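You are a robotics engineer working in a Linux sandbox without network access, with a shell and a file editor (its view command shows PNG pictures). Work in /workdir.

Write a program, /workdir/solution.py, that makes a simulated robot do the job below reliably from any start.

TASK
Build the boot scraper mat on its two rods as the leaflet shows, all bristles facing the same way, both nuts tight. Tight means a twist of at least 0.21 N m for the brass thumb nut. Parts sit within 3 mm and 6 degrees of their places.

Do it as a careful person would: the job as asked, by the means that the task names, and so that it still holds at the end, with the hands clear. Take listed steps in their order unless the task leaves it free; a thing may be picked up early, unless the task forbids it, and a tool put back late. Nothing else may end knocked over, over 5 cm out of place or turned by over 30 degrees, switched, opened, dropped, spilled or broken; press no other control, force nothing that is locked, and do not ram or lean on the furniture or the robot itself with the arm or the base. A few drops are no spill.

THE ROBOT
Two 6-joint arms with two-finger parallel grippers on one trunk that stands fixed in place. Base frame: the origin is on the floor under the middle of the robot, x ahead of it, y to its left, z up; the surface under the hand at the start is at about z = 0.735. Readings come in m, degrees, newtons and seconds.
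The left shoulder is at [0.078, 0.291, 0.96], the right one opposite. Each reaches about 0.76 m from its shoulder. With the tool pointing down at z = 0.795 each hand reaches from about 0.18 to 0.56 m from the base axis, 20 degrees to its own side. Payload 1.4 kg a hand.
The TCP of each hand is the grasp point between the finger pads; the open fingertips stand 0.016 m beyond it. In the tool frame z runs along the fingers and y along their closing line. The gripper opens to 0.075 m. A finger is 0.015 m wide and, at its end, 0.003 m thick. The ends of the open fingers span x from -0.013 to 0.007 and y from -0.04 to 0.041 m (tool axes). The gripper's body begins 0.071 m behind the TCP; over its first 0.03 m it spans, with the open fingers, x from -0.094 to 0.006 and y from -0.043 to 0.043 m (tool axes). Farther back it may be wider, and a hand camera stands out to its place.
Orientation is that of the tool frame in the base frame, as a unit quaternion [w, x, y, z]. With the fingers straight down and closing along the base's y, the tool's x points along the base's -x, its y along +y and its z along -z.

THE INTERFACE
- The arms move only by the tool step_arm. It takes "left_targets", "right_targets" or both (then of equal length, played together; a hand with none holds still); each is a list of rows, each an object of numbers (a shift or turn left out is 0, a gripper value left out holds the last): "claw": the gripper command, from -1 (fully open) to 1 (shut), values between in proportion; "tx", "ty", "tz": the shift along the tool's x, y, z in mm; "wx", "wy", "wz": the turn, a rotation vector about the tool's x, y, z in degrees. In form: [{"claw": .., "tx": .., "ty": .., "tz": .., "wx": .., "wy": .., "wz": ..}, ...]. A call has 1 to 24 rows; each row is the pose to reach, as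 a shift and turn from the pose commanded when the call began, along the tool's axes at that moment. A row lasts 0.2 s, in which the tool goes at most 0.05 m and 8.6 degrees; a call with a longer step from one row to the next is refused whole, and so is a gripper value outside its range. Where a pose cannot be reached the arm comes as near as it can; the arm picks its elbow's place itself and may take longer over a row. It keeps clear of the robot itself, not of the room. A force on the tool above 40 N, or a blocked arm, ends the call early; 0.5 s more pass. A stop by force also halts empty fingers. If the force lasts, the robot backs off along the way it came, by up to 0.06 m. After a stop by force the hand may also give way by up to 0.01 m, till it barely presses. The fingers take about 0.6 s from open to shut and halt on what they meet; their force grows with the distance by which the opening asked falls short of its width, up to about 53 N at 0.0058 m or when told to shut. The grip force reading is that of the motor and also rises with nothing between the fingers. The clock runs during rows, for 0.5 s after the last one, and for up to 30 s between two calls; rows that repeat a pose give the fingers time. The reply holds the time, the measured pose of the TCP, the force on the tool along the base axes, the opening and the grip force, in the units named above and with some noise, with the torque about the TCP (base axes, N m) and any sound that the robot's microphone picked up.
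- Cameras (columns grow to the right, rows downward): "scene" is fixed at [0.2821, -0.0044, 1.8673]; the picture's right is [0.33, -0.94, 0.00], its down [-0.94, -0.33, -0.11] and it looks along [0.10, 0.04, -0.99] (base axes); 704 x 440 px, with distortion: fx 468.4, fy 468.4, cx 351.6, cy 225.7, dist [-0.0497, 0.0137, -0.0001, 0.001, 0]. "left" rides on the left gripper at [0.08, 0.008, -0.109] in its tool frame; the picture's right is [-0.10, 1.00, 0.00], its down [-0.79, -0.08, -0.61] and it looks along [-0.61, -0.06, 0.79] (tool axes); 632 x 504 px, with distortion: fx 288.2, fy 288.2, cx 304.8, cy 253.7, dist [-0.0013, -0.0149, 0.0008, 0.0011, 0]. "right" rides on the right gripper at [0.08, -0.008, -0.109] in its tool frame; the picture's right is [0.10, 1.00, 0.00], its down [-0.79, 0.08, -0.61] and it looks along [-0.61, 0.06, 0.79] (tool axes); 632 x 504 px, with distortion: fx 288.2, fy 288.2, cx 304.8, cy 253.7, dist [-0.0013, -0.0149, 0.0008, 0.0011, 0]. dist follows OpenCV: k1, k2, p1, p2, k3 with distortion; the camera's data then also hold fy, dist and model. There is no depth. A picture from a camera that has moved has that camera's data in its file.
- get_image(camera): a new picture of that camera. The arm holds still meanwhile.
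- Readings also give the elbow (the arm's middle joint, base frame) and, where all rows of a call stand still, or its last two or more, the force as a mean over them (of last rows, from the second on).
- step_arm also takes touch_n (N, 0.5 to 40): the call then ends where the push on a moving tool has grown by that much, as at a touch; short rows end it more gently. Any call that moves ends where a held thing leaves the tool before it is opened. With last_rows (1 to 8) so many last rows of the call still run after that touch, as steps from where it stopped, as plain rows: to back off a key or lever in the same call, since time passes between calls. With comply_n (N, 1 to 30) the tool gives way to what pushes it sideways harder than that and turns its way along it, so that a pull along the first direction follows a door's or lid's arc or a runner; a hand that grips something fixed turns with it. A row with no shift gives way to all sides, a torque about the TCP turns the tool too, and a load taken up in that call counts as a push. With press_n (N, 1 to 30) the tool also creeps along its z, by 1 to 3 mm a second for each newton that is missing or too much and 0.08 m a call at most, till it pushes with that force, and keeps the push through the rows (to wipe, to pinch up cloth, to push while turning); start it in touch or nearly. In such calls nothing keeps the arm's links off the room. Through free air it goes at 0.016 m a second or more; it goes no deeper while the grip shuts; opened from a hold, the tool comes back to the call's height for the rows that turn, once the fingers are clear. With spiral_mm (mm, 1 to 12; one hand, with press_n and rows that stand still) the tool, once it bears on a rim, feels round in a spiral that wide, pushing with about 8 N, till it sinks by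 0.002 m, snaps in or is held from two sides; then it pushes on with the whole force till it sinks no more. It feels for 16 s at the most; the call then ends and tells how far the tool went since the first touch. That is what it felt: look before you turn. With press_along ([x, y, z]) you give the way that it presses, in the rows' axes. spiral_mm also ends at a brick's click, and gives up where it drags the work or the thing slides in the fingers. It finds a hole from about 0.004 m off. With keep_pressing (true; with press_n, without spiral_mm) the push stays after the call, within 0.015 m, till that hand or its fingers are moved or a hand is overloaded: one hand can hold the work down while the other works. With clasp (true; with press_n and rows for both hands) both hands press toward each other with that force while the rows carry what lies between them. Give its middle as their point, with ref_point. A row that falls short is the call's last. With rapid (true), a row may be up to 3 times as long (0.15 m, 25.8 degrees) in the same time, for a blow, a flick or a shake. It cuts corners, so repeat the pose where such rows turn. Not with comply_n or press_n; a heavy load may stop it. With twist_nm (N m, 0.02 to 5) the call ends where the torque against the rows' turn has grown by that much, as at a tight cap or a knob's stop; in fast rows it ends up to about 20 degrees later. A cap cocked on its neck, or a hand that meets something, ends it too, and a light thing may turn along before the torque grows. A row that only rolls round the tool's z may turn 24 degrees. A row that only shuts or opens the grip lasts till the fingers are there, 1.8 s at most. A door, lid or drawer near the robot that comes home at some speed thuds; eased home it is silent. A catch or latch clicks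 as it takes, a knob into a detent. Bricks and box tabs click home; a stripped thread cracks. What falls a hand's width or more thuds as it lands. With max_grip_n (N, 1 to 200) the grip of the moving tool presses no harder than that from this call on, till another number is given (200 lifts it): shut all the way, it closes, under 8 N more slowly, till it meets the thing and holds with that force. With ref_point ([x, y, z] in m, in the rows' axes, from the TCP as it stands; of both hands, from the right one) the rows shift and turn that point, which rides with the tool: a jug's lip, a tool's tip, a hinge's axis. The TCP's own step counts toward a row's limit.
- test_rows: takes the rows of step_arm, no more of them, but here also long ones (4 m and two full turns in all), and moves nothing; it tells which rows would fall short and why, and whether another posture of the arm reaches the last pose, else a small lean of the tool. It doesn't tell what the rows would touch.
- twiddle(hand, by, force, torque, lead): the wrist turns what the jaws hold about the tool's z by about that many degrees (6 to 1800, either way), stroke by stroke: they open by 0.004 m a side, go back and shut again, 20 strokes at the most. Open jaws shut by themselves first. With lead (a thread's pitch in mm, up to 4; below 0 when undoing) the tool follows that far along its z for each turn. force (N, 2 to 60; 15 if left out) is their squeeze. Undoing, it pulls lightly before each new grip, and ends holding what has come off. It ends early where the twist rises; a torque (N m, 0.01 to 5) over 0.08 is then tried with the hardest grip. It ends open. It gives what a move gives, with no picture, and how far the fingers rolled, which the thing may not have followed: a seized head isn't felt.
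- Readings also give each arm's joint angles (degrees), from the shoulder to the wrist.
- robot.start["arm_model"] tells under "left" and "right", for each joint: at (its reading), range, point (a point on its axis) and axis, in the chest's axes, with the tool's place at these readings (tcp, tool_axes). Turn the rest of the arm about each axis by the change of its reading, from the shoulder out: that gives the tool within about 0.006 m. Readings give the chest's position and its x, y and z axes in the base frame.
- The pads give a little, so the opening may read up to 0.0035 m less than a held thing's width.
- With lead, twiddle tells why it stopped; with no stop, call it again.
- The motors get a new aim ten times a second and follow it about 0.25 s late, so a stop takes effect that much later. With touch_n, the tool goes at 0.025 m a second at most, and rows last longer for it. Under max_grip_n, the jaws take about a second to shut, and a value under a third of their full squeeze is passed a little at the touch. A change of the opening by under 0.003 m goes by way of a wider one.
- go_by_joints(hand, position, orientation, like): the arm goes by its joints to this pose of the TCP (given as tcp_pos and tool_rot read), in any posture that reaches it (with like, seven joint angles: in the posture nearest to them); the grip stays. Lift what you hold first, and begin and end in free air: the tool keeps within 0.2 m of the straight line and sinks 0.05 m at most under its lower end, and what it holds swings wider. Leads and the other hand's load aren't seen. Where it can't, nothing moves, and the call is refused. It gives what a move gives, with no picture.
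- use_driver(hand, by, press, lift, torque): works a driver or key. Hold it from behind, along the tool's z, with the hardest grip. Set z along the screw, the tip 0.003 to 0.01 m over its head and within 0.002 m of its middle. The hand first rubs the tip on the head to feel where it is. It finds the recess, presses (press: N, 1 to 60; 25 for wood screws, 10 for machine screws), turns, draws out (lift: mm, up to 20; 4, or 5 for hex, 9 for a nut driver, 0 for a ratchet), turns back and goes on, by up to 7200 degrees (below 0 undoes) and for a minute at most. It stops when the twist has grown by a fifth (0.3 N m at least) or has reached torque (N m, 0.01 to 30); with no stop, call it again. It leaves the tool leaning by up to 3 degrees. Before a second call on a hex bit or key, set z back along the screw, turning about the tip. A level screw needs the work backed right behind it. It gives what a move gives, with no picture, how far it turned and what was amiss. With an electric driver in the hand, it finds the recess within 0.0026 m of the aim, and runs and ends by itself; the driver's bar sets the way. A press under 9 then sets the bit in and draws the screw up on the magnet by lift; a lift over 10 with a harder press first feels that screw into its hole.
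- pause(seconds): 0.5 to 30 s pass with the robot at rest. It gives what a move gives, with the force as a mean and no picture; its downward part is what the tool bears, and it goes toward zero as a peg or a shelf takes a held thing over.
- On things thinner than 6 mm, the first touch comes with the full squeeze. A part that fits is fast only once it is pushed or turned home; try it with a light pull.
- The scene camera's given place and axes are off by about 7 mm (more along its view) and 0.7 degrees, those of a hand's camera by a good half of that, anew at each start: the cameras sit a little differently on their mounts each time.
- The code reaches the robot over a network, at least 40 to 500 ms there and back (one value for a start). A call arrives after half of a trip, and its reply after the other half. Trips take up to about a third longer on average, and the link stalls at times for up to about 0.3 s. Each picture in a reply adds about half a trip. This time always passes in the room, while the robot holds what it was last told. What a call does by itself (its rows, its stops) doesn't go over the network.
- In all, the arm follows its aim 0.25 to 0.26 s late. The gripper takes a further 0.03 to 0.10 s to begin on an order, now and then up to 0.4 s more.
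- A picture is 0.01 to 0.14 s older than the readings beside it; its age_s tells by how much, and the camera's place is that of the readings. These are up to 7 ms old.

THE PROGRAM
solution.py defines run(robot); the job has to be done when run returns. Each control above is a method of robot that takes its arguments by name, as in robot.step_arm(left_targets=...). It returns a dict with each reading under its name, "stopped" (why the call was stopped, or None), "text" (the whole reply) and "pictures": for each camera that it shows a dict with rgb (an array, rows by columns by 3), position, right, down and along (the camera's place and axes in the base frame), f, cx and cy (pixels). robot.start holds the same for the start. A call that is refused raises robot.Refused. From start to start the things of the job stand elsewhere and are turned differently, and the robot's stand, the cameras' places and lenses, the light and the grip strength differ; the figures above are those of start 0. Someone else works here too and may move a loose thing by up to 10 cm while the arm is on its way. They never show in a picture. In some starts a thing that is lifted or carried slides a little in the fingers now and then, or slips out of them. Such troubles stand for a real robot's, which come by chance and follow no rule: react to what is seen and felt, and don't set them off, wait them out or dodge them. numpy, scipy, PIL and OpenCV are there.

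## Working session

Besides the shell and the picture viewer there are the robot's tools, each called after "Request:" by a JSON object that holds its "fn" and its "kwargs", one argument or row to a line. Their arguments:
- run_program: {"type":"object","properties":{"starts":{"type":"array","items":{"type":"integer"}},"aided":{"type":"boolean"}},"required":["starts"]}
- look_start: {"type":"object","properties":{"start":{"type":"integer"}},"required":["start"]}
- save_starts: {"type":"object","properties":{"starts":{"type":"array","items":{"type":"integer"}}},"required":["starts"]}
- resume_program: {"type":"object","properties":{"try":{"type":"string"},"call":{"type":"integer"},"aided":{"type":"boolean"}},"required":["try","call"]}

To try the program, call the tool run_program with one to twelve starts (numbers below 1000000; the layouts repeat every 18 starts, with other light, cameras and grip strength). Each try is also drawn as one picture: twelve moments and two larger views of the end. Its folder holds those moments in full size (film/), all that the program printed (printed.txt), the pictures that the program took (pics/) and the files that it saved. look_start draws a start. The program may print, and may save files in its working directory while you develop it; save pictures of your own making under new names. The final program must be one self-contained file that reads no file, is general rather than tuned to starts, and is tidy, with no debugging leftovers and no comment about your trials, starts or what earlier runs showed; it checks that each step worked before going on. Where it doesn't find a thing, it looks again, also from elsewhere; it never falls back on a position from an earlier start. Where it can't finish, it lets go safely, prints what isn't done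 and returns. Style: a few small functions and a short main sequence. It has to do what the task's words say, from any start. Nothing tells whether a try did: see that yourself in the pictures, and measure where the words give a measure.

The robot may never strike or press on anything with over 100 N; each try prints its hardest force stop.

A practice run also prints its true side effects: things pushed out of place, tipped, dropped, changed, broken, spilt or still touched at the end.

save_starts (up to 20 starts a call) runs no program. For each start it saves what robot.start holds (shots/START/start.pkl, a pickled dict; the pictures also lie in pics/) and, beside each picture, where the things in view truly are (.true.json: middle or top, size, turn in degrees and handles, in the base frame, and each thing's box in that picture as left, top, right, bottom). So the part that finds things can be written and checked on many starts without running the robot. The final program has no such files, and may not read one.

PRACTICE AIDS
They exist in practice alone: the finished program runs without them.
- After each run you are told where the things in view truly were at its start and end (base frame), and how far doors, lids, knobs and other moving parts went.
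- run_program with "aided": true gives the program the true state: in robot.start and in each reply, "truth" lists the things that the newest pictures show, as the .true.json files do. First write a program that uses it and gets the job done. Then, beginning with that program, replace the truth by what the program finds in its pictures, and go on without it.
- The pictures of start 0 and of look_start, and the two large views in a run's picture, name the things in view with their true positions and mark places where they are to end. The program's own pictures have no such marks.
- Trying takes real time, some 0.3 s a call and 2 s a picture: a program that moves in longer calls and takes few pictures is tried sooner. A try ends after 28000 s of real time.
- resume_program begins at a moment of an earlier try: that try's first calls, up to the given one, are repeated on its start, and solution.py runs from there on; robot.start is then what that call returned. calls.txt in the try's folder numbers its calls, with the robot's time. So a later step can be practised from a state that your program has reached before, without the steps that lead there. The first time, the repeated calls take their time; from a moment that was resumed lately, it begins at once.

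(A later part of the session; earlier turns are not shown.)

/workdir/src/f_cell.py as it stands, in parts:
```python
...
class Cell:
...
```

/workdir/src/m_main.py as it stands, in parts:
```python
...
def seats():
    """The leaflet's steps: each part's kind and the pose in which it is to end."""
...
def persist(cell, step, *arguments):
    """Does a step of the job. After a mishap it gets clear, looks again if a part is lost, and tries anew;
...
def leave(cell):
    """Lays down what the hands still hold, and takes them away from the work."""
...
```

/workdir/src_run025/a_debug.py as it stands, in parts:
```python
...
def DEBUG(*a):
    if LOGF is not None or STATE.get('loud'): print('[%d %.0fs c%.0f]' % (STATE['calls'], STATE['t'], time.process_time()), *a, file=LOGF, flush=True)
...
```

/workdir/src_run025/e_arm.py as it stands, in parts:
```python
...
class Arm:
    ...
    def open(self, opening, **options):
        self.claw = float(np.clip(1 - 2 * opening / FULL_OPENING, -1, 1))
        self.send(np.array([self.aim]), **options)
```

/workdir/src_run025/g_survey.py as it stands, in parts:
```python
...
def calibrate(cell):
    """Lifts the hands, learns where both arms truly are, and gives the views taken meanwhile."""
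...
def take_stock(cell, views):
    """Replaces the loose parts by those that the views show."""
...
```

```bash
cd /workdir && cat src/f_cell.py src/g_survey.py src/m_main.py; cat tmp/t14.py tmp/dev.py tmp/fake.py
```

```text
# ---------------------------------------------------------------- the cell: both arms and what stands round them

Shot = namedtuple('Shot', 'arm picture read opening other_read other_opening')

FIXTURE = [BOARD] + CRADLE + RODS
FURNITURE = [Box((0, 0, TABLE_Z - 0.2), (1, 1.5, 0.2), ''), Box((0.455, 0, 0), (0.3, 1.5, 0.05), ''),
             Box((0.475, 0, 0), (0.3, 1.5, 0.26), '')]
ROBOT = [Box((0.047, 0, 0.83), (0.123, 0.46, 0.033), ''), Box((-0.04, 0, 1.0), (0.08, 0.07, 1.0), '')]
ROBOT_BALLS = np.array([[0.06, y, 0.925, 0.055] for y in (0.3, -0.3)])
STRETCHED = -48
PARKED = np.array([35, -25, 15, 75, 0, 0])


def stack_to(height, margin=0.0):
    """The room that the stack takes up to that height."""
    return Box((-0.005, 0, height / 2), (0.023 + margin, 0.135 + margin, height / 2), '')


def thinned(count, most):
    """Some ranks below count: all of the first ones, ever fewer of the later ones."""
    return np.unique(np.geomspace(1, count, most).astype(int)) - 1 if count else []


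def connect(start, goal, advance, somewhere):
    """A free path, found by growing two trees toward random places and toward each other; or None."""
    def grow(tree, target):
        path = min(tree, key=lambda path: norm(path[-1] - target))
        tree.append(path + [advance(path[-1], target)])
        return tree[-1]

    trees = [[start]], [[goal]]
    for k in range(400):
        one = grow(trees[k % 2], somewhere()) if k else [start]
        two = grow(trees[1 - k % 2], one[-1])
        if (one[-1] == two[-1]).all():
            return (one + two[-2::-1])[::-1 if k % 2 else 1]
    return None


def shortened(path, advance):
    """The path with its corners cut where that is free."""
    for _ in range(40 * (len(path) > 2)):
        first, last = np.sort(RNG.choice(len(path) - 1, 2, replace=len(path) < 3))
        start, end = (path[k] + np.clip(RNG.uniform(-0.5, 1.5), 0, 1) * (path[k + 1] - path[k]) for k in (first, last))
        if first < last and (advance(start, end) == end).all():
            path = path[:first + 1] + [start, end] + path[last + 1:]
            path = [point for point, before in zip(path, [np.inf] + path) if norm(point - before) > 1e-6]


class Cell:
    def __init__(self, robot):
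        self.robot, self.parts, self.keep_out = robot, [], []
        self.mishaps, self.tried = 0, []
        self.arms = left, right = Arm(robot, 'left'), Arm(robot, 'right')
        left.other, right.other = right, left

    @contextmanager
    def keeping_out(self, shape):
        """Meanwhile the hands stay out of that shape."""
        self.keep_out = shape
        try:
            yield
        finally:
            self.keep_out = []

    def loose(self, kind):
        return [part for part in self.parts if part.kind is kind and not part.placed]

    def lying(self, kind):
        return [part for part in self.loose(kind) if not (part.at_rods() or self.holder(part))]

    def ready(self, kind):
        return [part for part in self.lying(kind) if not part.fallen()]

    def holder(self, part):
        return next((arm for arm in self.arms if arm.load is part), None)

    def part_blocks(self, *without):
        return [block for part in self.parts if part not in without and not self.holder(part) for block in part.blocks()]

    def gaps(self, arm, joints, opening=None, cargo=None, without=(), alone=False):
        """For each set of joint angles, the least distance from the arm and its cargo to anything else."""
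        links, hand = arm.balls(joints, opening, arm.cargo() if cargo is None else cargo)
        room = blocks_of(FIXTURE + PEGS + FURNITURE) + blocks_of(ROBOT, arm.model.base) + self.part_blocks(*without)
        whole = np.concatenate([links, hand], -2)
        as_read = place_balls(arm.model.foot @ link_frames(joints - arm.model.terms[OFFSETS])[-1], HAND_BODY)
        own = np.min([gap_to_balls(hand, links[:, :7]), gap_to_balls(hand, place_balls(arm.model.base, ROBOT_BALLS)),
                      gap_to_blocks(as_read, blocks_of(ROBOT))], axis=0)
        gaps = np.min([gap_to_blocks(whole, room), gap_to_blocks(hand, blocks_of(self.keep_out)), own - 0.005], axis=0)
        if not alone:
            gaps = np.minimum(gaps, gap_to_balls(whole, np.vstack(arm.other.balls(cargo=arm.other.cargo()))) - 0.012)
        ahead = place(inv(arm.model.stand), links[:, -1, :3])
        folded = (ahead[:, :2] * np.c_[np.cos(np.radians(joints[:, 0])), np.sin(np.radians(joints[:, 0]))]).sum(1) < 0.08
        return np.where(folded, -1, gaps)

    def route(self, arm, goal, margin=0.018, **options):
        """Waypoints by which the arm gets to the goal clear of everything, or None."""
        ends = np.array([arm.joints, goal])
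        end_gaps = self.gaps(arm, ends, **options)

        def advance(start, end):
            joints = np.linspace(start, end, int(abs(end - start).max() / 2.5) + 2)
            relaxed = (end_gaps - 0.001 + 0.0008 * abs(joints[:, None] - ends).max(2)).min(1)
            blocked = (self.gaps(arm, joints, **options) < np.minimum(margin, relaxed))[1:]
            return joints[max(blocked.argmax() - 1, 0)] if blocked.any() else end

        def somewhere():
            nodes = ends[0] + np.clip(RNG.uniform(-0.3, 1.3, (50, 1)), 0, 1) * (ends[1] - ends[0]) + RNG.normal(0, RNG.uniform(5, 40), (50, 6))
            return nodes[(arm.model.room(nodes) > 4).argmax()]

        path = connect(*ends, advance, somewhere) if arm.model.room(goal) > 0 and end_gaps[1] > 0 else None
        return None if path is None else shortened(path, advance)[1:]

    def travel(self, arm, goal, settle=False, **options):
        """Takes the arm to the goal, parking the other one if that is in the way."""
        path = self.route(arm, goal, **options) if self.gaps(arm, goal[None], **options) >= self.gaps(
            arm, goal[None], alone=True, **options).clip(max=0.012) else None
        if path is None and not arm.other.load:
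            self.park(arm.other)
            path = self.route(arm, goal, **options)
        if path is None:
            raise Failed(f'no free way for the {arm.name} arm')
        self.drive(arm, path, settle)

    def drive(self, arm, path, settle=False):
        arm.anchor()
        arm.sag = np.zeros(6)
        stopped = arm.settle(path, 0.003) if settle else arm.follow(path)
        if stopped:
            raise Failed(f'the {arm.name} arm was stopped: {stopped}')

    def make_room(self, arm, joints):
        """Parks the other arm if it would be near the arm at any of these joint angles."""
        if gap_to_balls(np.concatenate(arm.balls(joints, cargo=arm.cargo()), -2), np.vstack(arm.other.balls())).min() < 0.03:
            self.park(arm.other)

    def park(self, arm):
        goal = PARKED * [arm.model.side, 1, 1, 1, 1, 1]
        path = self.route(arm, goal) if abs(arm.joints - goal).max() > 8 else None
        if path is not None:
            self.drive(arm, path)

    # ------------------------------------------------------------ looking

    def landmarks(self):
        return FIXTURE + [body._replace(middle=part.pose[:3, 3] + body.middle)
                          for part in self.parts if part.placed for body in part.kind.shape if body.half]

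    def screens(self, *without):
        """What may hide a part from a camera, apart from the arms."""
        return blocks_of(CRADLE + RODS) + [block for part in self.parts if part not in without for block in part.blocks()]

    def snap(self, arm):
        """A view from the arm's camera, posed as the arm's model expects it."""
        picture = self.robot.get_image(camera=arm.name)['pictures'][arm.name]
        read = solve_joints(inv(arm.model.foot) @ given_pose(picture) @ inv(arm.model.given_lens), reached=True)
        arm.view = self.view_of(Shot(arm, picture, read, arm.opening, arm.other.read, arm.other.opening))
        return arm.view

    def view_of(self, shot):
        arm, other = shot.arm, shot.arm.other
        own = np.vstack(arm.balls(shot.read + arm.model.error(shot.read), shot.opening))
        others = np.vstack(other.balls(shot.other_read + other.model.error(shot.other_read), shot.other_opening)) + [0, 0, 0, 0.0005]
        pose, spread, _ = arm.model.expect(shot.read)
        view = View(shot.picture, pose, arm.white, np.vstack([own, others]), blocks_of(ROBOT, arm.model.base))
        return view.but(spread=spread, shot=shot)

    def fix(self, view, learn=True):
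        """The view with its camera's pose corrected by the fixture's edges in it."""
        arm = view.shot.arm
        screened = view.behind([block for part in self.parts if not part.placed for block in part.blocks()]).but(spread=EXACT)
        widths, attempts = ((8, 5, 3, 2), 10) if len(arm.model.sightings) < 5 else ((3, 2), 2)
        fit = locate([screened], self.landmarks(), np.eye(4), view.spread, widths, attempts)
        if fit.support < 0.55 and fit.shown[0] > 30:
            fit = best_fit([fit, locate([screened], self.landmarks(), np.eye(4), 3 * view.spread, (8, 5, 3, 2), 4)])
        if len(arm.model.sightings) < 5:
            fit = hop_on([screened], self.landmarks(), np.eye(4), view.spread, fit, 15)
        DEBUG('fix', arm.name, round(fit.support, 2), round(fit.contrast, 2), fit.shown.round(), STEP(fit.pose), 'sd', (norm(fit.spread, axis=1) * MM).round(1))
        SHOW('fix', [screened], self.landmarks(), fit.pose) if fit.support < 0.6 else None
        if fit.support > 0.6 and learn:
            arm.model.learn(view.shot.read, view.pose, fit)
            view = self.view_of(view.shot).but(pose=view.pose)
        if fit.support > 0.4:
            return view.corrected(fit, 0.0003 if fit.support > 0.5 else 0.0008)
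        return view.but(spread=2 * view.spread)

    def look(self, arm):
        return self.fix(self.snap(arm))

    def viewpoints(self, arm, target, near, far):
        """Joint angles that bring the target into the open half of the picture, and the cameras' poses there."""
        count = 8000
        tools = pointing(RNG.uniform(-120, 120, count), RNG.uniform(-30, 70, count)) @ turn(2, RNG.uniform(-100, 100, count))
        spots = unit(RNG.uniform((-0.45, -0.55, 1), (0.45, -0.25, 1), (count, 3))) * RNG.uniform(near, far, (count, 1))
        tools[:, :3, 3] = target - (tools[:, :3, :3] @ place(arm.model.mount, spots)[..., None])[..., 0]
        joints = arm.model.solve(tools)
        usable = (arm.model.room(joints) > 7) & (joints[:, 2] > STRETCHED)
        return joints[usable], tools[usable] @ arm.model.mount

    def first_free(self, arm, joints, merits, margin):
        """The best of the joint angles that are clear of everything, or None."""
        ranked = joints[np.argsort(-merits)[:900]]
        for first in range(0, len(ranked), 100):
            free = ranked[first:first + 100][self.gaps(arm, ranked[first:first + 100]) > margin]
            if len(free):
                return free[0]
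        return None

    def look_down(self, arm, target, near=0.3, far=0.48):
        """Yields a view of the target, if one can be had: past the stack, from steeply above, in a posture unlike the earlier ones."""
        joints, cameras = self.viewpoints(arm, target, near, far)
        earlier = np.array([sighting.read for sighting in arm.model.sightings] + [arm.read])
        merits = unit(cameras[:, :3, 3] - target)[:, 2] + 0.003 * norm(joints[:, None] - earlier, axis=2).min(1).clip(max=60)
        stack = [block for part in self.parts if part.placed for block in part.blocks()]
        merits -= sum(hidden(spot, cameras[:, :3, 3], NOTHING, stack) for spot in (target, target * [1, 0, 1])) * (target[0] > 0)
        goal = self.first_free(arm, joints, merits - 0.001 * norm(joints - arm.joints, axis=1), 0.025)
        if goal is not None:
            with suppress(Failed):
                self.travel(arm, goal)
                yield self.look(arm)


# ---------------------------------------------------------------- getting to know the place

SURVEY_TARGETS = ((0, 0, 0.05), (-0.15, 0.12, 0), (0.06, 0.1, 0), (0, -0.05, 0.1), (-0.05, 0.33, 0), (-0.04, 0.48, 0))


def fit_fixture(view, guess, spread):
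    """Fits the fixture near a guess that may be far off along the line of sight, beginning with and without the thin rods."""
    sight = np.c_[np.r_[(inv(guess) @ view.pose)[:3, 3], 0, 0, 0]]
    near = narrowed(1.5 * spread, widened(doubt(0.011, 0.004, 10, 4), 0.06 * sight))
    starts = guess, search([view], [BOARD] + CRADLE, guess, near, (20, 14, 8, 4), 0.3)
    fit = best_fit(locate([view], FIXTURE, start, 1.5 * spread, (12, 8, 4, 2), 6, 0.7 * near) for start in starts)
    return hop_on([view], FIXTURE, guess, 1.5 * spread, fit, 30)


def find_fixture(cell, arm):
    """Looks for the base slat in its cradle, and gives the arm's model its first sighting."""
    home, found = arm.joints, []
    for swing in (0, -15, 20, -30, 40, 10, -8):
        arm.follow(home + [swing * arm.model.side, 0, 0, 0, 0, 0])
        view = cell.snap(arm)
        spread, view.spread = view.spread, EXACT
        guesses = likely_places(top_view([view]), CRADLE, np.arange(-12, 13, 3), 3)
        for guess in guesses[:1] + guesses:
            fit = fit_fixture(view, guess, spread)
            DEBUG('fixture', arm.name, round(fit.support, 2), round(fit.contrast, 2), fit.shown.round(), STEP(fit.pose))
            found.append((fit.merit * min(fit.shown[0] / 150, 1), fit, view))
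            if found[-1][0] > 0.45:
                break
        merit, fit, view = max(found, key=lambda entry: entry[0], default=(0, None, None))
        if merit > 0.45:
            break
    if merit < 0.3:
        raise Failed('the base slat with its rods was not found')
    SHOW('first', [view], FIXTURE, fit.pose)
    arm.model.fixture = arm.model.fixture @ shift(*fit.pose[:2, 3])
    arm.model.learn(view.shot.read, view.pose, fit)
    arm.white = view.corrected(fit, 0).board_colour()
    return view


def survey(cell):
    """Views of the whole board and the table beside it, from both hands."""
    for arm in cell.arms:
        cell.park(arm.other)
        for x, y, z in SURVEY_TARGETS:
            yield from cell.look_down(arm, np.array([x, y * arm.model.side, z]))


def calibrate(cell):
    """Lifts the hands, learns where both arms truly are, and gives the views taken meanwhile."""
    for arm in cell.arms:
        arm.follow(arm.joints + [0, -10, 0, 0, 0, 0])
    with cell.keeping_out([Box((0, 0, 0), (1.5, 1.5, ROD_TOP + 0.02), '')]):
        shots = [find_fixture(cell, arm).shot for arm in cell.arms]
        while min(len(arm.model.sightings) for arm in cell.arms) < 4:
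            if len(shots) > 30:
                raise Failed('the cameras do not see the base slat well enough')
            shots += [view.shot for view in survey(cell)] or shots
    for arm in cell.arms:
        arm.model.learn_mount([shot.picture for shot in shots if shot.arm is arm])
    return [cell.fix(cell.view_of(shot), learn=False) for shot in shots[-14:]]


def take_stock(cell, views):
    """Replaces the loose parts by those that the views show."""
    views = list(views)
    cell.parts = [part for part in cell.parts if part.at_rods() or cell.holder(part)]
    for kind in KINDS:
        missing = kind.count - sum(part.kind is kind for part in cell.parts)
        if missing:
            cell.parts += find_parts([view.behind(cell.screens()) for view in views], kind, missing, cell.parts)
    DEBUG('stock', [(kind.name, len(cell.loose(kind))) for kind in KINDS]); VIEWS('stock', views)


# ---------------------------------------------------------------- the job

LAYERS = (BAR, SPACER, SLAT, SPACER, BAR, SPACER, SLAT, SPACER, BAR, SLAT, WASHER, NUT)
ROD_LEANS = (0, 15, 30, 36, 42)
MOST_MISHAPS = 10


def seats():
    """The leaflet's steps: each part's kind and the pose in which it is to end."""
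    height = BASE_TOP
    for kind in LAYERS:
        for y in (0,) if kind.long else (ROD_Y, -ROD_Y):
            yield kind, shift(0, y, height)
        height += kind.height


def best_yaw(cell, arm, kind, seat, grip):
    """The turn with which a round part best goes onto its rod in this grip, and its cost."""
    costs = rod_costs(cell, arm, kind, seat, turn(2, YAWS) @ grip)
    return YAWS[costs.argmin()], costs.min()


def round_planner(cell, kind, seat):
    """A function that gives the best grasp among some round parts for getting one to that seat, or None.

    Parts behind the stack and near it go first."""
    costs = {(arm, lean): best_yaw(cell, arm, kind, seat, pinch(kind, lean))[1] for arm, lean in product(cell.arms, ROD_LEANS)}

    def plan(parts):
        choices = [(cost - 12 * grasp.merit - 0.2 * part.pose[0, 3], grasp)
                   for (arm, lean), cost in costs.items() if np.isfinite(cost)
                   for part in parts for grasp in rate_grips(cell, arm, part, top_grips(part, [lean], [0]))[:1]]
        return min(choices, key=lambda choice: choice[0], default=(0, None))[1]
    return plan


def fetch(cell, kind, seat):
    """Picks up a part for that seat, after laying it elsewhere if it lies badly, and gives that part."""
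    if not cell.ready(kind):
        raise Lost(f'no {kind.name} is seen')
    plan = (long_planner if kind.long else round_planner)(cell, kind, seat)
    grasp = plan(cell.ready(kind))
    if grasp is None and relocate(cell, cell.ready(kind), lambda moved: plan([moved])):
        grasp = plan(cell.ready(kind))
    if grasp is None:
        raise Lost(f'no {kind.name} can be taken')
    pick(cell, grasp)
    return grasp.part


def put_on_rods(cell, arm, seat):
    """Takes the part in the arm's hand onto the rods and down them."""
    kind, yaw = arm.load.kind, 0
    if not kind.long:
        arm.hold = arm.hold @ turn(2, np.degrees(np.arctan2(-arm.hold[1, 0], arm.hold[1, 1])))
        yaw = best_yaw(cell, arm, kind, seat, inv(arm.hold))[0]
    elif abs(arm.hold[1, 2]) < 0.7:
        hand_over(cell, arm, seat)
        arm = arm.other
    thread(cell, arm, seat, yaw)
    slide_down(cell, arm, seat)


def mount(cell, kind, seat):
    """Gets a part of that kind onto that seat, going on from wherever an earlier attempt ended."""
    part = next((part for part in cell.loose(kind) if cell.holder(part) or part.at_rods()), None)
    part = part or fetch(cell, kind, seat)
    if cell.holder(part):
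        put_on_rods(cell, cell.holder(part), seat)
    elif kind is NUT:
        find_on_rods(cell, part, seat)
    if kind is NUT:
        CHECKPOINT(cell, 'nut')
        screw_down(cell, part, seat)
    for _ in range(4):
        if find_on_rods(cell, part, seat):
            part.pose, part.placed = seat, True
            return
        if kind.long:
            press_down(cell, part, seat)
    raise Failed(f'the {kind.name} does not come down to its place')


def get_clear(cell, arm):
    """Backs a hand off from whatever it is near, by the freest way; a held part comes straight up off the rods."""
    if cell.gaps(arm, arm.joints[None])[0] < 0.008:
        tools = [arm.tool @ step for step in (upward(arm, 0.04), BACK, upward(arm, 0.03) @ BACK)]
        if arm.load and arm.load.at_rods():
            tools = [shift(z=ROD_TOP + 0.025 - arm.load.pose[2, 3]) @ arm.tool]
        ways = [way for way in map(arm.way_to, tools) if (arm.model.room(way) > 0).all()]
        if ways:
            arm.follow(max(ways, key=lambda way: cell.gaps(arm, way).mean()), metres=0.01)


def restock(cell):
    """Looks everything over anew, and puts right what has fallen."""
    empty_hands(cell)
    take_stock(cell, survey(cell))
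    righted = [stand_up(cell, part) for part in cell.lying(SPACER) if part.toppled()]
    righted += [relocate(cell, [part]) for part in cell.lying(WASHER) if part.off_peg()]
    if any(righted):
        take_stock(cell, survey(cell))
    rescue_small_parts(cell)


def persist(cell, step, *arguments):
    """Does a step of the job. After a mishap it gets clear, looks again if a part is lost, and tries anew;
    after every third one it first lays down what it holds."""
    lost, cell.tried = False, []
    for cell.mishaps in range(MOST_MISHAPS + 1):
        try:
            for arm in cell.arms:
                get_clear(cell, arm)
            if cell.mishaps % 3 == 0:
                empty_hands(cell)
            if lost:
                restock(cell)
            lost = False
            return step(cell, *arguments)
        except Failed as failure:
            DEBUG('FAILED', failure); print(STATE['calls'], round(STATE['t']), failure)
            lost = lost or isinstance(failure, Lost)
            if cell.mishaps == MOST_MISHAPS:
                raise


def leave(cell):
    """Lays down what the hands still hold, and takes them away from the work."""
    for arm in cell.arms:
        with suppress(Failed):
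            get_clear(cell, arm)
            if arm.load:
                set_aside(cell, arm)
        with suppress(Failed):
            cell.park(arm)
# whole job on a kinematic stand-in
from fake import *
import dev, traceback
NUTS=pickle.load(open('tmp/nuts.pkl','rb'))
Arm.anchor=lambda s:None; STATE["loud"]=False; dev.FRICTION[:]=0
def run_fake(s,verbose=False):
    cell=fake_cell(s); cell.keep_out=[]; robot=cell.robot
    cell.parts+=[Part(NUT,resting(NUT,shift(*p))) for p in NUTS[s]]
    for a in cell.arms: a.view=View(robot.start['pictures'][a.name],np.eye(4),np.full(3,140.))
    def snap(self,arm): return arm.view.but(pose=arm.tool@arm.model.mount,balls=np.vstack([*arm.balls(),*arm.other.balls()]))
    Cell.snap=snap; Cell.look=snap
    dev.seeming_pose=lambda c,a,p:p.pose
    dev.measure_held=lambda *a:None
    def close(arm,part,width,gently=False):
        robot.held[arm.name]=width; arm.open(0); arm.load,arm.hold,arm.width=part,inv(arm.tool)@part.pose,arm.opening; return True
    dev.close_on=close
    def found(cell,part,seat): watch(cell,min(cell.arms, key=lambda arm: norm((arm.tool - seat)[:3, 3])),part,seat); return True
    dev.find_on_rods=found; count=[0]
    def tw(a,s): count[0]+=1; return 0.02*(count[0]%30)
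    dev.twist=tw
    log=[]
    def dbg(*a):
        if verbose: print(*a)
        if a[0]=='pick': log.append('%s%s%.0f'%(a[1][0].upper(),a[2][:2],a[3]))
        if a[0]=='put down': log.append('PUT')
        if a[0]=='lowered': log.append('d%.0f'%(a[1]*1e3))
        if a[0]=='meeting': log.append('n%d'%a[5])
        if a[0]=='strokes': log.append('s%s%d'%(a[1][0],7.5*a[2]-7.5))
    dev.DEBUG=dbg
    for a in cell.arms: a.follow(a.joints+[0,-10,0,0,0,0])
    todo=list(seats())
    if os.environ.get('NUTS'):
        cell.parts=[p for p in cell.parts if p.kind is NUT]
        for k,seat in todo[:-2]:
            p=Part(k,seat); p.placed=True; cell.parts.append(p)
        todo=todo[-2:]
    rescue_small_parts(cell); log.append('|')
    for kind,seat in todo:
        for k in range(4):
            try: mount(cell,kind,seat); break
            except Failed as e:
                log.append('<<%s>>'%e)
                if verbose: traceback.print_exc()
        else: break
        log.append('|')
    print(s,np.round(TR[s][:2],2),'t%.0f n%d'%(robot.t,robot.n),' '.join(log).replace(' |','|'),flush=True)
    return cell
if __name__=='__main__':
    for s in map(int,sys.argv[1:]): run_fake(s,len(sys.argv)==2)
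import sys,pickle,time,glob; sys.path.insert(0,'/workdir/tmp')
from mont import mont,pic
for _f in sorted(glob.glob('/workdir/src/[a-y]*.py')): exec(compile(open(_f).read(),_f,'exec'))
np.set_printoptions(suppress=True,linewidth=180,precision=4)
def draw(view,items,scale=1,crop=None,flip=False):
    im=cv2.resize(view.picture['rgb'],None,fx=scale,fy=scale,interpolation=cv2.INTER_CUBIC)
    for shape,pose in items:
        e,_=view.edges(shape,pose)
        for u,v in (view.project(place(pose,e.points))+.5)*scale-.5: cv2.circle(im,(int(round(u*16)),int(round(v*16))),10 if scale<3 else 16,(0,255,0),-1,cv2.LINE_AA,4)
    if crop is not None:
        u,v=(view.project(np.array(crop[0]))*scale).astype(int); r=int(crop[1]*scale); u=int(np.clip(u,0,im.shape[1])); v=int(np.clip(v,0,im.shape[0])); im=np.pad(im,((r,r),(r,r),(0,0)))[v:v+2*r,u:u+2*r]
    return im[::-1,::-1] if flip else im
def loadviews(f,spread=None):
    d=pickle.load(open(f,'rb')); V=[]
    for x in d[0]:
        v=View(*x[:5]); V.append(v)
        if len(x)>5: v.spread=x[5]
        elif spread is not None: v.spread=spread
    return (V,)+tuple(d[1:])
def sends(r):
    f=open(f'runs/{r}/sends.pkl','rb'); out=[]
    while True:
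        try: out.append(pickle.load(f))
        except EOFError: return out
from dev import *
TR=pickle.load(open('tmp/truth.pkl','rb'))
class Fake:
    """kinematic stand-in: the arm is where it is told"""
    def __init__(s,start):
        s.Refused=KeyError; s.start=pickle.load(open(f'shots/{start}/start.pkl','rb')); s.pose={h:read_pose(s.start,h) for h in('left','right')}; s.w={'left':.075,'right':.075}; s.t=0; s.n=0; s.held={'left':0,'right':0}
    def reply(s):
        r={'stopped':None,'text':'','t':s.t}
        for h,T in s.pose.items(): r.update({h+'_tcp_pos':T[:3,3],h+'_tool_rot':np.roll(Rotation.from_matrix(T[:3,:3]).as_quat(),1),h+'_grip_width':s.w[h],h+'_contact_force':[0,0,0]})
        return r
    def step_arm(s,**k):
        for h in s.pose:
            rows=k.get(h+'_targets')
            if rows:
                assert len(rows)<=24
                P=to_pose([[0]*6]+[[r[x]/(1e3 if x[0]=='t' else 1) for x in ROW_KEYS] for r in rows]); d=to_step(inv(P[:-1])@P[1:])
                assert norm(d[:,:3],axis=1).max()<.05 and norm(d[:,3:],axis=1).max()<8.6,d
                s.pose[h]=s.pose[h]@P[-1]; s.w[h]=max(.0375*(1-rows[-1]['claw']),s.held[h]); s.t+=.2*len(rows)+.6; s.n+=1
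        return s.reply()
def fake_cell(start):
    robot=Fake(start); cell=Cell(robot); x0,y0,ts=TR[start]
    for a in cell.arms: a.model.fixture=shift(x0,y0,.747); a.model.place_robot()
    K={'bar':BAR,'slat':SLAT,'spacer':SPACER,'washer':WASHER}
    for t in ts:
        k=K[t['name'].split()[-1]]; T=shift(t['centre'][0]-x0,t['centre'][1]-y0)@turn(2,t['yaw']+90)@shift(.005*(k is BAR))
        cell.parts.append(Part(k,resting(k,T)))
    return cell
```

```bash
cd /workdir && cat > tmp/strip.py <<'EOF'
import ast,glob,re
NAMES={'DEBUG','TRACE','SHOW','DUMP','VIEWS','CHECKPOINT'}
text=''.join(open(f).read() for f in sorted(glob.glob('src/[a-y]*.py')) if 'debug' not in f)
text+='''

def run(robot):
    cell, todo = Cell(robot), list(seats())
    try:
        take_stock(cell, calibrate(cell))
        persist(cell, rescue_small_parts)
        while todo:
            persist(cell, mount, *todo[0])
            todo.pop(0)
    except Failed as failure:
        print(f'Not done: {failure}. Still to be mounted:', ', '.join(kind.name for kind, _ in todo))
    leave(cell)
'''
def dbg(n):
    if not isinstance(n,ast.Expr): return False
    v=n.value.body if isinstance(n.value,ast.IfExp) else n.value
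    return isinstance(v,ast.Call) and isinstance(v.func,ast.Name) and v.func.id in NAMES
lines=text.split('\n'); drop=set()
for n in ast.walk(ast.parse(text)):
    if dbg(n): drop|=set(range(n.lineno-1,n.end_lineno))
out=[]
for i,l in enumerate(lines):
    if i in drop:
        if "DEBUG('FAILED'" in l: out.append("            print(f'Mishap: {failure}')")
    else: out.append(l)
text='\n'.join(out)
open('tmp/final.py','w').write(text)
ast.parse(text)
EOF
python3 tmp/strip.py && wc tmp/final.py && python3 -m pyflakes tmp/final.py; awk 'length>125' tmp/final.py | wc -l; awk 'length>135' tmp/final.py | wc -l; awk 'length>120' tmp/final.py | wc -l
(OMP_NUM_THREADS=1 python3 tmp/t14.py 4 15 > tmp/t14.out 2>&1 &) ; nproc
```

```text
  2026  12656 101096 tmp/final.py
44
12
69
2
python3.13: No module named pyflakes
```

```bash
cd /workdir && cat src/h_pick.py src/i_thread.py
```

```text
# ---------------------------------------------------------------- picking up and putting down

Grasp = namedtuple('Grasp', 'merit arm part grip opening aside', defaults=(0, 0))

PAD_REAR = np.array([(0.007, 0, 0.016), (0.007, 0, -0.02)])
PAD_FRONT = np.array([(0.007, 0, 0.016), (-0.004, 0, 0.016), (-0.02, 0, 0), (-0.039, 0, -0.02)])
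ABOVE, HOVER = 0.075, 0.035
YAWS = np.arange(-180, 180, 10)
BACK = shift(z=-0.055)
GENTLE, HARD = 12, 200


def pinch(kind, lean):
    """The tool in the frame of a part that it holds from above, by the part's waist."""
    tool = pointing(0, lean)
    edges = [place(tool, edge) for edge in (PAD_REAR, PAD_FRONT)]
    height = edges[1][:, 2].min() + kind.bite
    rear, front = (np.interp(height, edge[:, 2], edge[:, 0]) for edge in edges)
    return shift(-rear - min((front - rear) / 2, 0.009), 0, kind.waist - height) @ tool


def raised(tools, height):
    """Tool poses taken off a part: straight up, or along the fingers where the hand leans back."""
    poses = np.array(tools)
    poses[..., :3, 3] += height * np.where(poses[..., 2:3, 0] > 0.15, -poses[..., :3, 2], [0, 0, 1])
    return poses


def top_grips(part, leans=(-28, -15, 0, 15, 25, 36, 44), tilts=(0, 9, -9, 16, -16)):
    """Tool poses, in the part's frame, for taking it from above: a long one beside its middle, a round one from any
    side, and if need be with one finger higher than the other."""
    kind = part.kind
    if kind.long:
        return np.array([shift(0.018 - kind.width / 2, y) @ turn(2, yaw) @ pinch(kind, lean)
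                         for y in (-0.1, -0.08, -0.06, 0.06, 0.08, 0.1) for yaw in (90, -90) for lean in (-15, 0, 15, 30)])
    if part.off_peg():
        kind, tilts = kind._replace(bite=kind.waist), [0]
    return np.vstack([turn(2, YAWS) @ shift(z=kind.waist + max(0.00037 * abs(tilt) - 0.002, 0)) @ turn(0, tilt)
                      @ shift(z=-kind.waist) @ pinch(kind, lean) for lean in leans for tilt in tilts])


def reach_merit(cell, arm, tools, heights, **options):
    """For each tool pose, raised by each of the heights: the least gap, capped by the joints' room; below 0 if out of reach."""
    merits = np.full(len(tools), 0.06)
    for height in heights:
        joints = arm.model.solve(raised(tools, height))
        room = arm.model.room(joints)
        merits[room < 5] = -1
        alive = merits > 0
        if alive.any():
            gaps = cell.gaps(arm, joints[alive], alone=True, **options)
            merits[alive] = np.minimum(merits[alive], np.minimum(gaps, room[alive] / 2000))
    return merits


def rate_grips(cell, arm, part, grips):
    """The grasps of a lying part that the arm can make with these grips, the best first.

    After mishaps, grasps unlike those just tried go first, and a wide open hand may stand aside to rake a small part
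    out of a tight place."""
    grasps, tools = [], part.pose @ grips
    costs = 0.004 * np.maximum(tools[:, 2, 0], 0) + 0.008 * abs(tools[:, 2, 1]) + 0.008 * abs(tools[:, 2, 0]) * part.off_peg()
    for tried in cell.tried * (cell.mishaps > 0):
        steps = to_step(inv(tried) @ tools)
        costs += 0.004 * ramp(norm(steps[:, 3:], axis=1), 60, 0) * (norm(steps[:, :3], axis=1) < 0.025)
    wide = FULL_OPENING - 0.001 - part.kind.width
    rakes = [(wide, side * (wide / 2 - 0.005), 0.01) for side in (1, -1) if cell.mishaps and not (part.kind.long or on_peg(part.pose))]
    for play, aside, penalty in [(0.018, 0, 0), (0.01, 0, 0.003)] + rakes:
        opening = part.kind.width + play
        merits = reach_merit(cell, arm, tools @ shift(y=aside), (0.005, 0.025, 0.05, ABOVE), opening=opening, cargo=NOTHING, without=[part])
        grasps += [Grasp(min(merit, 0.007) + 0.1 * merit - penalty - cost, arm, part, grip, opening, aside)
                   for merit, cost, grip in zip(merits, costs, grips) if merit > 0.002]
        if len(grasps) > 3:
            break
    return sorted(grasps, key=lambda grasp: -grasp.merit)


def all_grasps(cell, parts, **options):
    grasps = [grasp for arm, part in product(cell.arms, parts) for grasp in rate_grips(cell, arm, part, top_grips(part, **options))]
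    return sorted(grasps, key=lambda grasp: -grasp.merit)


def seeming_pose(cell, arm, part):
    """Where a lying part seems to be from the arm that hovers over it."""
    view = cell.snap(arm).behind(cell.screens(part)).but(spread=EXACT)
    VIEWS('lying', [view], part.kind.name, part.pose)
    shape = part.kind.shape + [PEGS[0]._replace(middle=(0, 0, -PEG_TOP / 2))] * on_peg(part.pose)
    spread = (np.diag([0.002, 0.002, 0.0015, 0.7, 1, 0.7]) if part.kind.long else
              doubt(0.0018, 0.0015, 3 if part.toppled() else 0.7, 0))
    fit = locate([view], shape, part.pose, spread, (5, 3, 2), 4)
    if fit.support < 0.65 or fit.weakest < 0.5:
        fit = best_fit([fit, locate([view], shape, part.pose, spread @ doubt(2, 1.5, 1, 1), (8, 5, 3, 2), 6)])
    DEBUG('lying', part.kind.name, round(fit.contrast, 2), round(fit.support, 2), round(fit.weakest, 2), fit.shown, STEP(inv(part.pose) @ fit.pose))
    SHOW('lying', [view], shape, fit.pose, 0.15 if part.kind.long else 0.04)
    if fit.shown[0] < 8:
        return part.pose
    if fit.support < 0.5 or fit.weakest < 0.4 or fit.contrast < 0.1 or norm((fit.pose - part.pose)[:3, 3]) > 0.011:
        raise Lost(f'a {part.kind.name} is not where it was')
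    return fit.pose


def close_on(arm, part, width, gently=False):
    """Shuts the fingers on a part and tells whether they hold it."""
    for force in (GENTLE, HARD) if gently else (HARD,):
        arm.open(0, max_grip_n=force)
        DEBUG('closed', part.kind.name, arm.opening, arm.reply[arm.name + '_grasp_force'])
    if not width - 0.006 < arm.opening < width + 0.003:
        return False
    arm.load, arm.hold, arm.width = part, inv(arm.tool) @ part.pose, arm.opening
    return True


def withdraw(arm, opening, step=BACK):
    """Lets go and moves the hand away by a step along its own axes."""
    arm.load, arm.sag = None, np.zeros(6)
    arm.open(opening, max_grip_n=HARD)
    arm.follow(arm.way_to(arm.tool @ step), metres=0.012)


def upward(arm, height=ABOVE):
    """The step, along the tool's axes, that lifts the hand."""
    return inv(arm.tool) @ raised(arm.tool, height)


def pick(cell, grasp):
    arm, part, opening, grip = grasp.arm, grasp.part, grasp.opening, grasp.grip @ shift(y=grasp.aside)
    DEBUG('pick', arm.name, part.kind.name, round(grasp.merit * 1e3, 1), STEP(part.pose), 'tool z', (part.pose @ grip)[:3, 2].round(2), opening)
    cell.tried.append(part.pose @ grip)
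    arm.open(opening)
    above = arm.model.solve(raised(part.pose @ grip, ABOVE))
    cell.make_room(arm, np.array([above, arm.model.solve(part.pose @ grip)]))
    cell.travel(arm, above)
    arm.settle(arm.way_to(raised(part.pose @ grip, HOVER)), 0.003)
    part.pose = seeming_pose(cell, arm, part)
    tool = shift(z=-0.001) @ part.pose @ grip
    stopped = arm.settle(arm.way_to(tool), 0.002, metres=0.01)
    if part.off_peg() and not stopped:
        arm.follow(arm.way_to(shift(z=-0.003) @ tool))
    DEBUG('at grasp', STEP(inv(part.pose @ grip) @ arm.tool), 'dz', ((arm.tool - part.pose @ grip)[2, 3] * 1e3).round(1))
    if stopped or not close_on(arm, part, part.kind.width, gently=grasp.aside or abs(tool[2, 1]) > 0.1):
        withdraw(arm, opening, upward(arm))
        raise Lost(f'a {part.kind.name} was not grasped')
    arm.hold = shift(y=-(arm.hold @ grasp.grip)[1, 3]) @ arm.hold
    arm.follow(arm.way_to(arm.tool @ upward(arm)), metres=0.015)


def parted(kind, grip):
    """How far the fingers open to let go of a part on the board."""
    return kind.height + 0.008 if abs(grip[2, 1]) > 0.7 else kind.width + 0.018


def clear_places(cell, part):
    """Poses on the board at which a part lies clear of everything, the handiest first; a washer belongs on a peg."""
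    if part.kind is WASHER:
        poses = np.vstack([shift(*peg.middle[:2], PEG_TOP) @ turn(2, YAWS) for peg in PEGS])
        return poses[gap_to_blocks(place_balls(poses, part.balls()), cell.screens(part)) > 0.004]
    count = 12000 if part.kind.long else 4000
    poses = turn(2, RNG.uniform(-180, 180, count))
    poses[:, :2, 3] = RNG.uniform((-0.2, -0.4), (0.12, 0.4), (count, 2))
    balls = place_balls(poses, part.balls())
    on_board = (abs(balls[..., :2] - BOARD.middle[:2]) < np.subtract(BOARD.half[:2], 0.018)).all((1, 2))
    gaps = gap_to_blocks(balls, cell.screens(part) + blocks_of(PEGS + [stack_to(ROD_TOP, 0.035)]))
    costs = norm(poses[:, :2, 3] - (-0.11, 0), axis=1) - 5 * np.minimum(gaps, 0.04) + (gaps < 0.015)
    return poses[[k for k in np.argsort(costs) if on_board[k] and gaps[k] > 0.007][:600]]


def free_spots(cell, arm, part, grip):
    """The clear places at which the arm can put a part down with this grip."""
    poses = clear_places(cell, part)
    for tool, heights in ((grip, (0.006, 0.03, ABOVE)), (grip @ BACK, [0.006])):
        if len(poses):
            poses = poses[reach_merit(cell, arm, poses @ tool, heights, opening=parted(part.kind, grip), cargo=NOTHING, without=[part]) > 0.004]
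    return poses


def lower(cell, arm, tool):
    above = arm.model.solve(raised(tool, ABOVE))
    cell.make_room(arm, np.array([above, arm.model.solve(tool)]))
    cell.travel(arm, above)
    if arm.settle(arm.way_to(raised(tool, 0.02)), 0.003):
        raise Failed(f'the {arm.name} arm was stopped on its way down')
    arm.follow(arm.way_to(shift(z=-0.003) @ tool), metres=0.007)


def put_down(cell, arm, pose):
    """Brings the part in the arm's hand to that pose, on the board or on a peg, and lets go."""
    part, tool = arm.load, pose @ inv(arm.hold)
    if on_peg(pose):
        thread(cell, arm, pose, heading(pose))
        cell.park(arm.other)
    else:
        lower(cell, arm, tool)
    DEBUG('put down', STEP(pose), STEP(inv(pose) @ part.pose))
    part.pose, arm.load = resting(part.kind, part.pose), None
    withdraw(arm, parted(part.kind, tool), BACK if abs(tool[2, 1]) > 0.7 else upward(arm))


def set_aside(cell, arm):
    """Lays what the arm holds on a free spot; a long part that is held from the front goes down on its far edge."""
    tilt = shift(0.018) @ turn(1, 40 * (abs(arm.hold[1, 2]) > 0.7)) @ shift(-0.018)
    spots = free_spots(cell, arm, arm.load, tilt @ inv(arm.hold))
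    if not len(spots):
        raise Failed(f'there is no room for the {arm.load.kind.name} on the board')
    put_down(cell, arm, spots[0] @ tilt)


def empty_hands(cell):
    for arm in cell.arms:
        if arm.load:
            set_aside(cell, arm)


def stand_up(cell, part):
    """Takes a spacer that lies on its side, and sets it down rocked so far that it falls onto its end."""
    middle = np.array([0, 0, SPACER.height / 2, 1])
    for first, second in ((44, -15), (-15, 44), (36, -15), (-15, 36), (25, -28)):
        grips = inv(TOPPLE) @ turn(2, [0, 180]) @ pinch(SPACER._replace(waist=SPACER.width / 2), first)
        for grasp in sorted((grasp for arm in cell.arms for grasp in rate_grips(cell, arm, part, grips)), key=lambda grasp: -grasp.merit):
            rocked = shift(z=0.0135) @ pointing(0, second) @ shift(*-(inv(grasp.grip) @ middle)[:3])
            for spot in free_spots(cell, grasp.arm, part, rocked)[:1]:
                pick(cell, grasp)
                grasp.arm.hold = inv(rocked)
                put_down(cell, grasp.arm, spot)
                return True
    return False


def relocate(cell, parts, suits=bool):
    """Moves one of the parts to a free spot that suits and tells which; None if there is no way to."""
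    grasps = all_grasps(cell, parts)
    for grasp in grasps[:1] + [grasps[k] for k in RNG.permutation(len(grasps))[:5]]:
        spots = free_spots(cell, grasp.arm, grasp.part, grasp.grip)
        for rank in thinned(len(spots), 15):
            if suits(Part(grasp.part.kind, spots[rank])):
                pick(cell, grasp)
                put_down(cell, grasp.arm, spots[rank])
                return grasp.part
    return None


def rescue_small_parts(cell):
    """Moves away the small parts that the finished stack would shut in."""
    def can_take(part, **options):
        with cell.keeping_out([stack_to(ROD_TOP)]):
            grasps = all_grasps(cell, [part], **options)
        return grasps and grasps[0].merit > 0.005

    empty_hands(cell)
    shut_in = [part for part in cell.ready(SPACER) + cell.ready(NUT) if (abs(part.pose[:2, 3]) < (0.13, 0.2)).all() and not can_take(part)]
    while moved := relocate(cell, shut_in, lambda moved: can_take(moved, leans=[36], tilts=[0])):
        shut_in.remove(moved)


# ---------------------------------------------------------------- onto the rods

OVER_TIP = 0.007
TIPS = [Round((0, rod.middle[1], ROD_TOP - 0.0205), ROD_RADIUS, 0.02, 'any') for rod in RODS]


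def over_rod(seat, height=OVER_TIP):
    """The pose at that height over the end of a seat's rod, or of a peg's pin."""
    return shift(*seat[:2, 3], height + (PIN_TOP if on_peg(seat) else ROD_TOP))


def looseness(kind, reach):
    """How far a part's pose may be off if its points may be off by reach."""
    return np.diag([reach, reach * (1 + kind.long), reach, (1200 - 700 * kind.long) * reach, 1200 * reach, 500 * reach * kind.long + 1e-6])


def lowest_heights(cell, arm, kind, seat, grips):
    """For each grip: how near to its seat the hand can bring a part from over the rods; infinity if not even onto them."""
    top = ROD_TOP - seat[2, 3]
    options = dict(opening=kind.release, cargo=NOTHING)
    heights = np.full(len(grips), np.inf)
    going = np.flatnonzero(reach_merit(cell, arm, seat @ grips, (top + 0.035, top + 0.015), **options) > 0.003)
    for height in np.linspace(top - kind.sink, 0, int(top / 0.008) + 1):
        for step in (np.eye(4), BACK):
            merits = reach_merit(cell, arm, seat @ grips[going] @ step, [height], **options) if len(going) else np.zeros(0)
            going = going[merits > (0.005 if height < top - kind.sink else 0)]
        heights[going] = height
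    return heights


def rod_costs(cell, arm, kind, seat, grips):
    """How awkward it is to put a part on the rods with each grip: by the way left to slide, and by a cramped arm."""
    joints = arm.model.solve(over_rod(seat) @ grips)
    costs = 0.3 * lowest_heights(cell, arm, kind, seat, grips) + 0.0002 * abs(joints[:, 4])
    return np.nan_to_num(costs + 0.004 * np.maximum(16 - arm.model.room(joints), 0), nan=np.inf, posinf=np.inf)


def watch(cell, arm, part, pose, helper=None, elsewhere=False):
    """Puts the arm's camera where it best tells a part's pose, alone or along with a helper's view."""
    joints, cameras = cell.viewpoints(arm, pose[:3, 3], 0.15 + 0.05 * part.kind.long, 0.4)
    joints, cameras = np.vstack([arm.joints, joints[:1200]]), np.vstack([[arm.tool @ arm.model.mount], cameras[:1200]])
    moved = norm((cameras - cameras[0])[:, :3, 3], axis=1) >= 0.08 * (elsewhere or cell.mishaps > 0)
    free = np.flatnonzero(moved & (cell.gaps(arm, joints) > 0.022))[:120]
    other, loose, landmarks = np.vstack(arm.other.balls()), looseness(part.kind, 0.004), cell.landmarks()[-12:] + RODS

    def left(view):
        aim = view.behind(blocks_of(part.kind.shape, pose) + cell.part_blocks(part)).foresee(landmarks, np.eye(4), doubt(0.001, 0.001, 0.15, 0.15))
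        return widened(view.behind(cell.screens(part)).foresee(part.kind.shape, pose, loose), carried(pose, aim))

    known, costs = loose if helper is None else left(helper), []
    for k in free:
        alone = left(arm.view.but(pose=cameras[k], balls=np.vstack([other, arm.balls(joints[k])[1]])))
        both, alone = (norm(spread, axis=1) @ [1, 1, 0.3, 3e-4, 3e-4, 1.6e-3] for spread in (narrowed(alone, known), alone))
        costs.append((both + 0.3 * alone) * (1 + 0.001 * norm(joints[k] - arm.joints)))
    for k in free[np.argsort(costs)[:8]]:
        path = cell.route(arm, joints[k])
        if path is not None:
            DEBUG('watch', arm.name, len(free), k, round(costs[list(free).index(k)] * 1e3, 2), (cameras[k, :3, 3] - pose[:3, 3]).round(2), joints[k].round())
            return cell.drive(arm, path) if k else None
    raise Failed(f'the {arm.name} arm has no place to watch from')


def look_closely(cell, arm, marks):
    """A view whose camera is placed by these marks, as far as they show."""
    view = cell.look(arm)
    screened = view.behind([block for part in cell.parts for block in part.blocks()]).but(spread=EXACT)
    fit = refine([screened], marks, np.eye(4), view.spread, spans=(2, 1.5))
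    DEBUG('rods', round(fit.support, 2), fit.shown, STEP(fit.pose))
    return view.corrected(fit, 0.0001) if fit.support > 0.5 else view


def measure_held(cell, arm, reach):
    """Finds the held part with both cameras, within about reach of where it should be, and notes how it is held.

    A fit from farther off counts only if neither camera speaks against it."""
    part = arm.load
    views = [look_closely(cell, eye, TIPS if part.pose[2, 3] > 0.06 else PEGS).behind(cell.screens(part)) for eye in (arm, arm.other)]
    part.pose = arm.tool @ arm.hold
    VIEWS('held', views, part.kind.name, part.pose)
    fits = []
    for reach, widths in ((reach, (3, 2)), (0.008, (8, 5, 3, 2))):
        fits.append(locate(views, part.kind.shape, part.pose, looseness(part.kind, reach), widths, 5))
        fit = best_fit(fit for fit in fits if (fit.shares > fits[0].shares - 0.1).all())
        DEBUG('held', part.kind.name, round(fit.contrast, 2), (fit.met / (fit.shown + 1)).round(2), round(fit.weakest, 2), fit.shown.round(), STEP(inv(part.pose) @ fit.pose),
              'sd', (norm(fit.spread, axis=1) * MM).round(1), 'tilt', np.degrees(fit.pose[:2, 2]).round(1))
        SHOW('held', views, part.kind.shape, fit.pose, 0.16 if part.kind.long else 0.04)
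        seen = fit.support > 0.45 and (fit.met > 0.35 * fit.shown - 2).all() and fit.weakest > 0.36 * part.kind.long
        if seen and fit.weakest > 0.5 * part.kind.long:
            break
    if not seen:
        raise Failed(f'the {part.kind.name} is not seen in the hand')
    part.pose, arm.hold = fit.pose, inv(arm.tool) @ fit.pose


def upright(part, pose):
    """That pose, turned as the part is if that does not matter."""
    return pose if part.kind.long else pose @ turn(2, heading(part.pose))


def offset_from(part, goal):
    """How far the mouths of a part's holes are from those of the goal pose, across the rods."""
    return norm((part.holes() - part.holes(goal))[:, :2], axis=1).max()


def line_up(cell, arm, over):
    """Brings the held part to a pose over the rods' ends, as both cameras see it."""
    part = arm.load
    for attempt in range(6):
        measure_held(cell, arm, 0.0015 if attempt else 0.003)
        goal = upright(part, over)
        DEBUG('offset', round(offset_from(part, goal) * 1e3, 1), STEP(inv(goal) @ part.pose))
        level = abs(part.pose[2, :2]).max() < 0.035 and abs(part.pose[2, 3] - goal[2, 3]) < 0.004
        if attempt and level and offset_from(part, goal) < 0.001 + 0.00015 * attempt:
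            break
        arm.settle(arm.way_to(goal @ inv(arm.hold))[-1], 0.001)
    return goal


def dip(arm, goal, depth):
    """Lowers the held part to that depth below the rods' ends.

    It begins with the shoulder alone: at their height that is straight down, and the other joints stay put."""
    radius = norm((inv(arm.model.stand) @ arm.load.pose)[:2, 3]) - 0.02
    entered = arm.read[1] + np.degrees((arm.load.pose[2, 3] - ROD_TOP + 0.005) / radius)
    for _ in range(3):
        if arm.read[1] < entered - 0.12:
            arm.send(arm.aim + np.outer(np.linspace(0.25, 1, 4), [0, entered + 0.25 - arm.read[1], 0, 0, 0, 0]))
    DEBUG('entered', STEP(inv(goal) @ arm.load.pose))
    if arm.load.pose[2, 3] > goal[2, 3] - OVER_TIP - depth + 0.002:
        arm.follow(arm.way_to(shift(z=-OVER_TIP - depth) @ goal @ inv(arm.hold))[-1], metres=0.003)


def swing(arm, goal, depth):
    """Swings a long part that bears on the rods about its lower hole, so that the other hole finds its rod."""
    pivot = shift(y=-np.sign(arm.load.pose[2, 1]) * ROD_Y)
    poses = shift(z=-OVER_TIP - depth) @ goal @ pivot @ turn(2, [0.9, -0.9, 1.7, -1.7, 0]) @ inv(pivot)
    arm.follow(arm.model.solve(poses @ inv(arm.hold)), degrees=0.5)


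def seen_on(cell, arm, seat):
    """Looks whether the held part has gone onto the rods."""
    measure_held(cell, arm, 0.002)
    part = arm.load
    DEBUG('dipped', STEP(inv(upright(part, over_rod(seat, 0))) @ part.pose))
    deep = part.holes()[:, 2].max() < over_rod(seat, -part.kind.caught)[2, 3]
    return deep and offset_from(part, upright(part, seat)) < (0.006 if part.kind.long else 0.003)


def thread(cell, arm, seat, yaw):
    """Carries the held part over the rods, turned by yaw, and dips it onto them until it is seen to be on.

    After a miss it aims a little away from the side to which the part slid off."""
    part = arm.load
    cell.travel(arm, arm.model.solve(over_rod(seat, 0.025) @ turn(2, yaw) @ inv(arm.hold)), settle=True)
    watch(cell, arm.other, part, over_rod(seat, 0.015) @ turn(2, yaw), cell.snap(arm))
    aside = np.zeros(2)
    for _ in range(4):
        goal = line_up(cell, arm, shift(*aside) @ over_rod(seat))
        dip(arm, goal, part.kind.sink + 0.003 * (not part.kind.long))
        if seen_on(cell, arm, seat):
            return
        aside = 0.6 * aside - np.clip(0.4 * (part.pose - seat)[:2, 3], -0.001, 0.001) + RNG.normal(0, 0.0005 * (cell.mishaps > 0), 2)
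        if part.kind.long:
            swing(arm, goal, part.kind.sink)
            if seen_on(cell, arm, seat):
                return
        arm.settle(arm.way_to(goal @ inv(arm.hold)), 0.003)
    raise Failed(f'the {part.kind.name} does not go onto its rod')


def slide_down(cell, arm, seat):
    """Lowers a part on the rods as far as the hand can follow, and lets go.

    A long part rides loose between the fingers meanwhile, since it would lock on the rods in a firm grip."""
    part, kind = arm.load, arm.load.kind
    seat, grip = upright(part, seat), inv(arm.hold)
    start = part.pose[2, 3] - seat[2, 3]
    height = min(lowest_heights(cell, arm, kind, seat, grip[None])[0], start)
    way = arm.way_to(shift(z=height) @ seat @ grip, shift(z=start) @ seat @ grip)
    cell.make_room(arm, np.vstack([way, arm.model.solve(shift(z=height) @ seat @ grip @ BACK)]))
    if kind.long:
        arm.open(kind.release)
    if start - height > 0.004:
        arm.follow(way, metres=0.008, touch_n=5)
    DEBUG('lowered', round(height, 3), STEP(inv(seat) @ part.pose))
    withdraw(arm, kind.release)
    part.pose = seat


def find_on_rods(cell, part, seat):
    """Looks for a released part on its rods, first on its seat, then all the way up, and tells if it is seated."""
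    kind, higher = part.kind, []
    arm = min(cell.arms, key=lambda arm: norm((arm.tool - seat)[:3, 3]))
    spread = np.diag([0.0007, 0.0007, 0.0015, 1, 1, 0.3 * kind.long + 1e-6])
    for attempt, eye in enumerate((arm, arm.other) * 2):
        with cell.keeping_out([stack_to(ROD_TOP)] * kind.long):
            watch(cell, eye, part, seat, elsewhere=attempt > 1)
        views = [cell.look(eye).behind(cell.screens(part))]
        VIEWS('seated', views, kind.name, seat)
        heights = np.arange(0, ROD_TOP - seat[2, 3], 0.004) if attempt else [0]
        fit = best_fit(locate(views, kind.shape, shift(z=height) @ seat, spread, (3, 2), 2) for height in heights)
        DEBUG('seated', kind.name, round(fit.contrast, 2), round(fit.support, 2), round(fit.weakest, 2), fit.shown.round(), STEP(inv(seat) @ fit.pose))
        SHOW('seated', views, kind.shape, fit.pose, 0.16 if kind.long else 0.04)
        if fit.support > 0.5 and fit.merit > 0.15:
            if part.holes(fit.pose)[:, 2].max() < seat[2, 3] + 0.0022:
                return True
            higher.append(fit)
        if len(higher) == 2:
            break
    if not higher:
        cell.parts.remove(part)
        raise Lost(f'the {kind.name} is not seen on its rod')
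    part.pose = best_fit(higher).pose
    return False


def press_down(cell, part, seat):
    """Pushes on the higher end of a long part that sticks on the rods, with the shut fingers."""
    end = np.sign(part.pose[2, 1])
    pokes = np.array([shift(0, end * y, part.kind.height) @ pointing(yaw, lean) @ shift(-0.004, 0, -FINGERTIP)
                      for y in (0.06, 0.04) for lean in (60, 45, 75) for yaw in range(-60, 61, 20)])
    travel = part.pose[2, 3] - seat[2, 3]
    arm, poke, merit = max(((arm, *pair) for arm in cell.arms for pair in zip(pokes, reach_merit(
        cell, arm, seat @ pokes, (travel + 0.02, travel, max(travel - 0.015, 0)), opening=0, cargo=NOTHING, without=[part]))), key=lambda entry: entry[2])
    if merit < 0.003:
        raise Failed(f'the {part.kind.name} sticks on the rods, out of reach')
    arm.open(0, max_grip_n=20)
    cell.travel(arm, arm.model.solve(shift(z=travel + 0.025) @ seat @ poke))
    arm.follow(arm.way_to(shift(z=max(travel - 0.04, -0.015)) @ seat @ poke), metres=0.008, touch_n=12)
    withdraw(arm, 0, upward(arm, 0.03) @ BACK)
```

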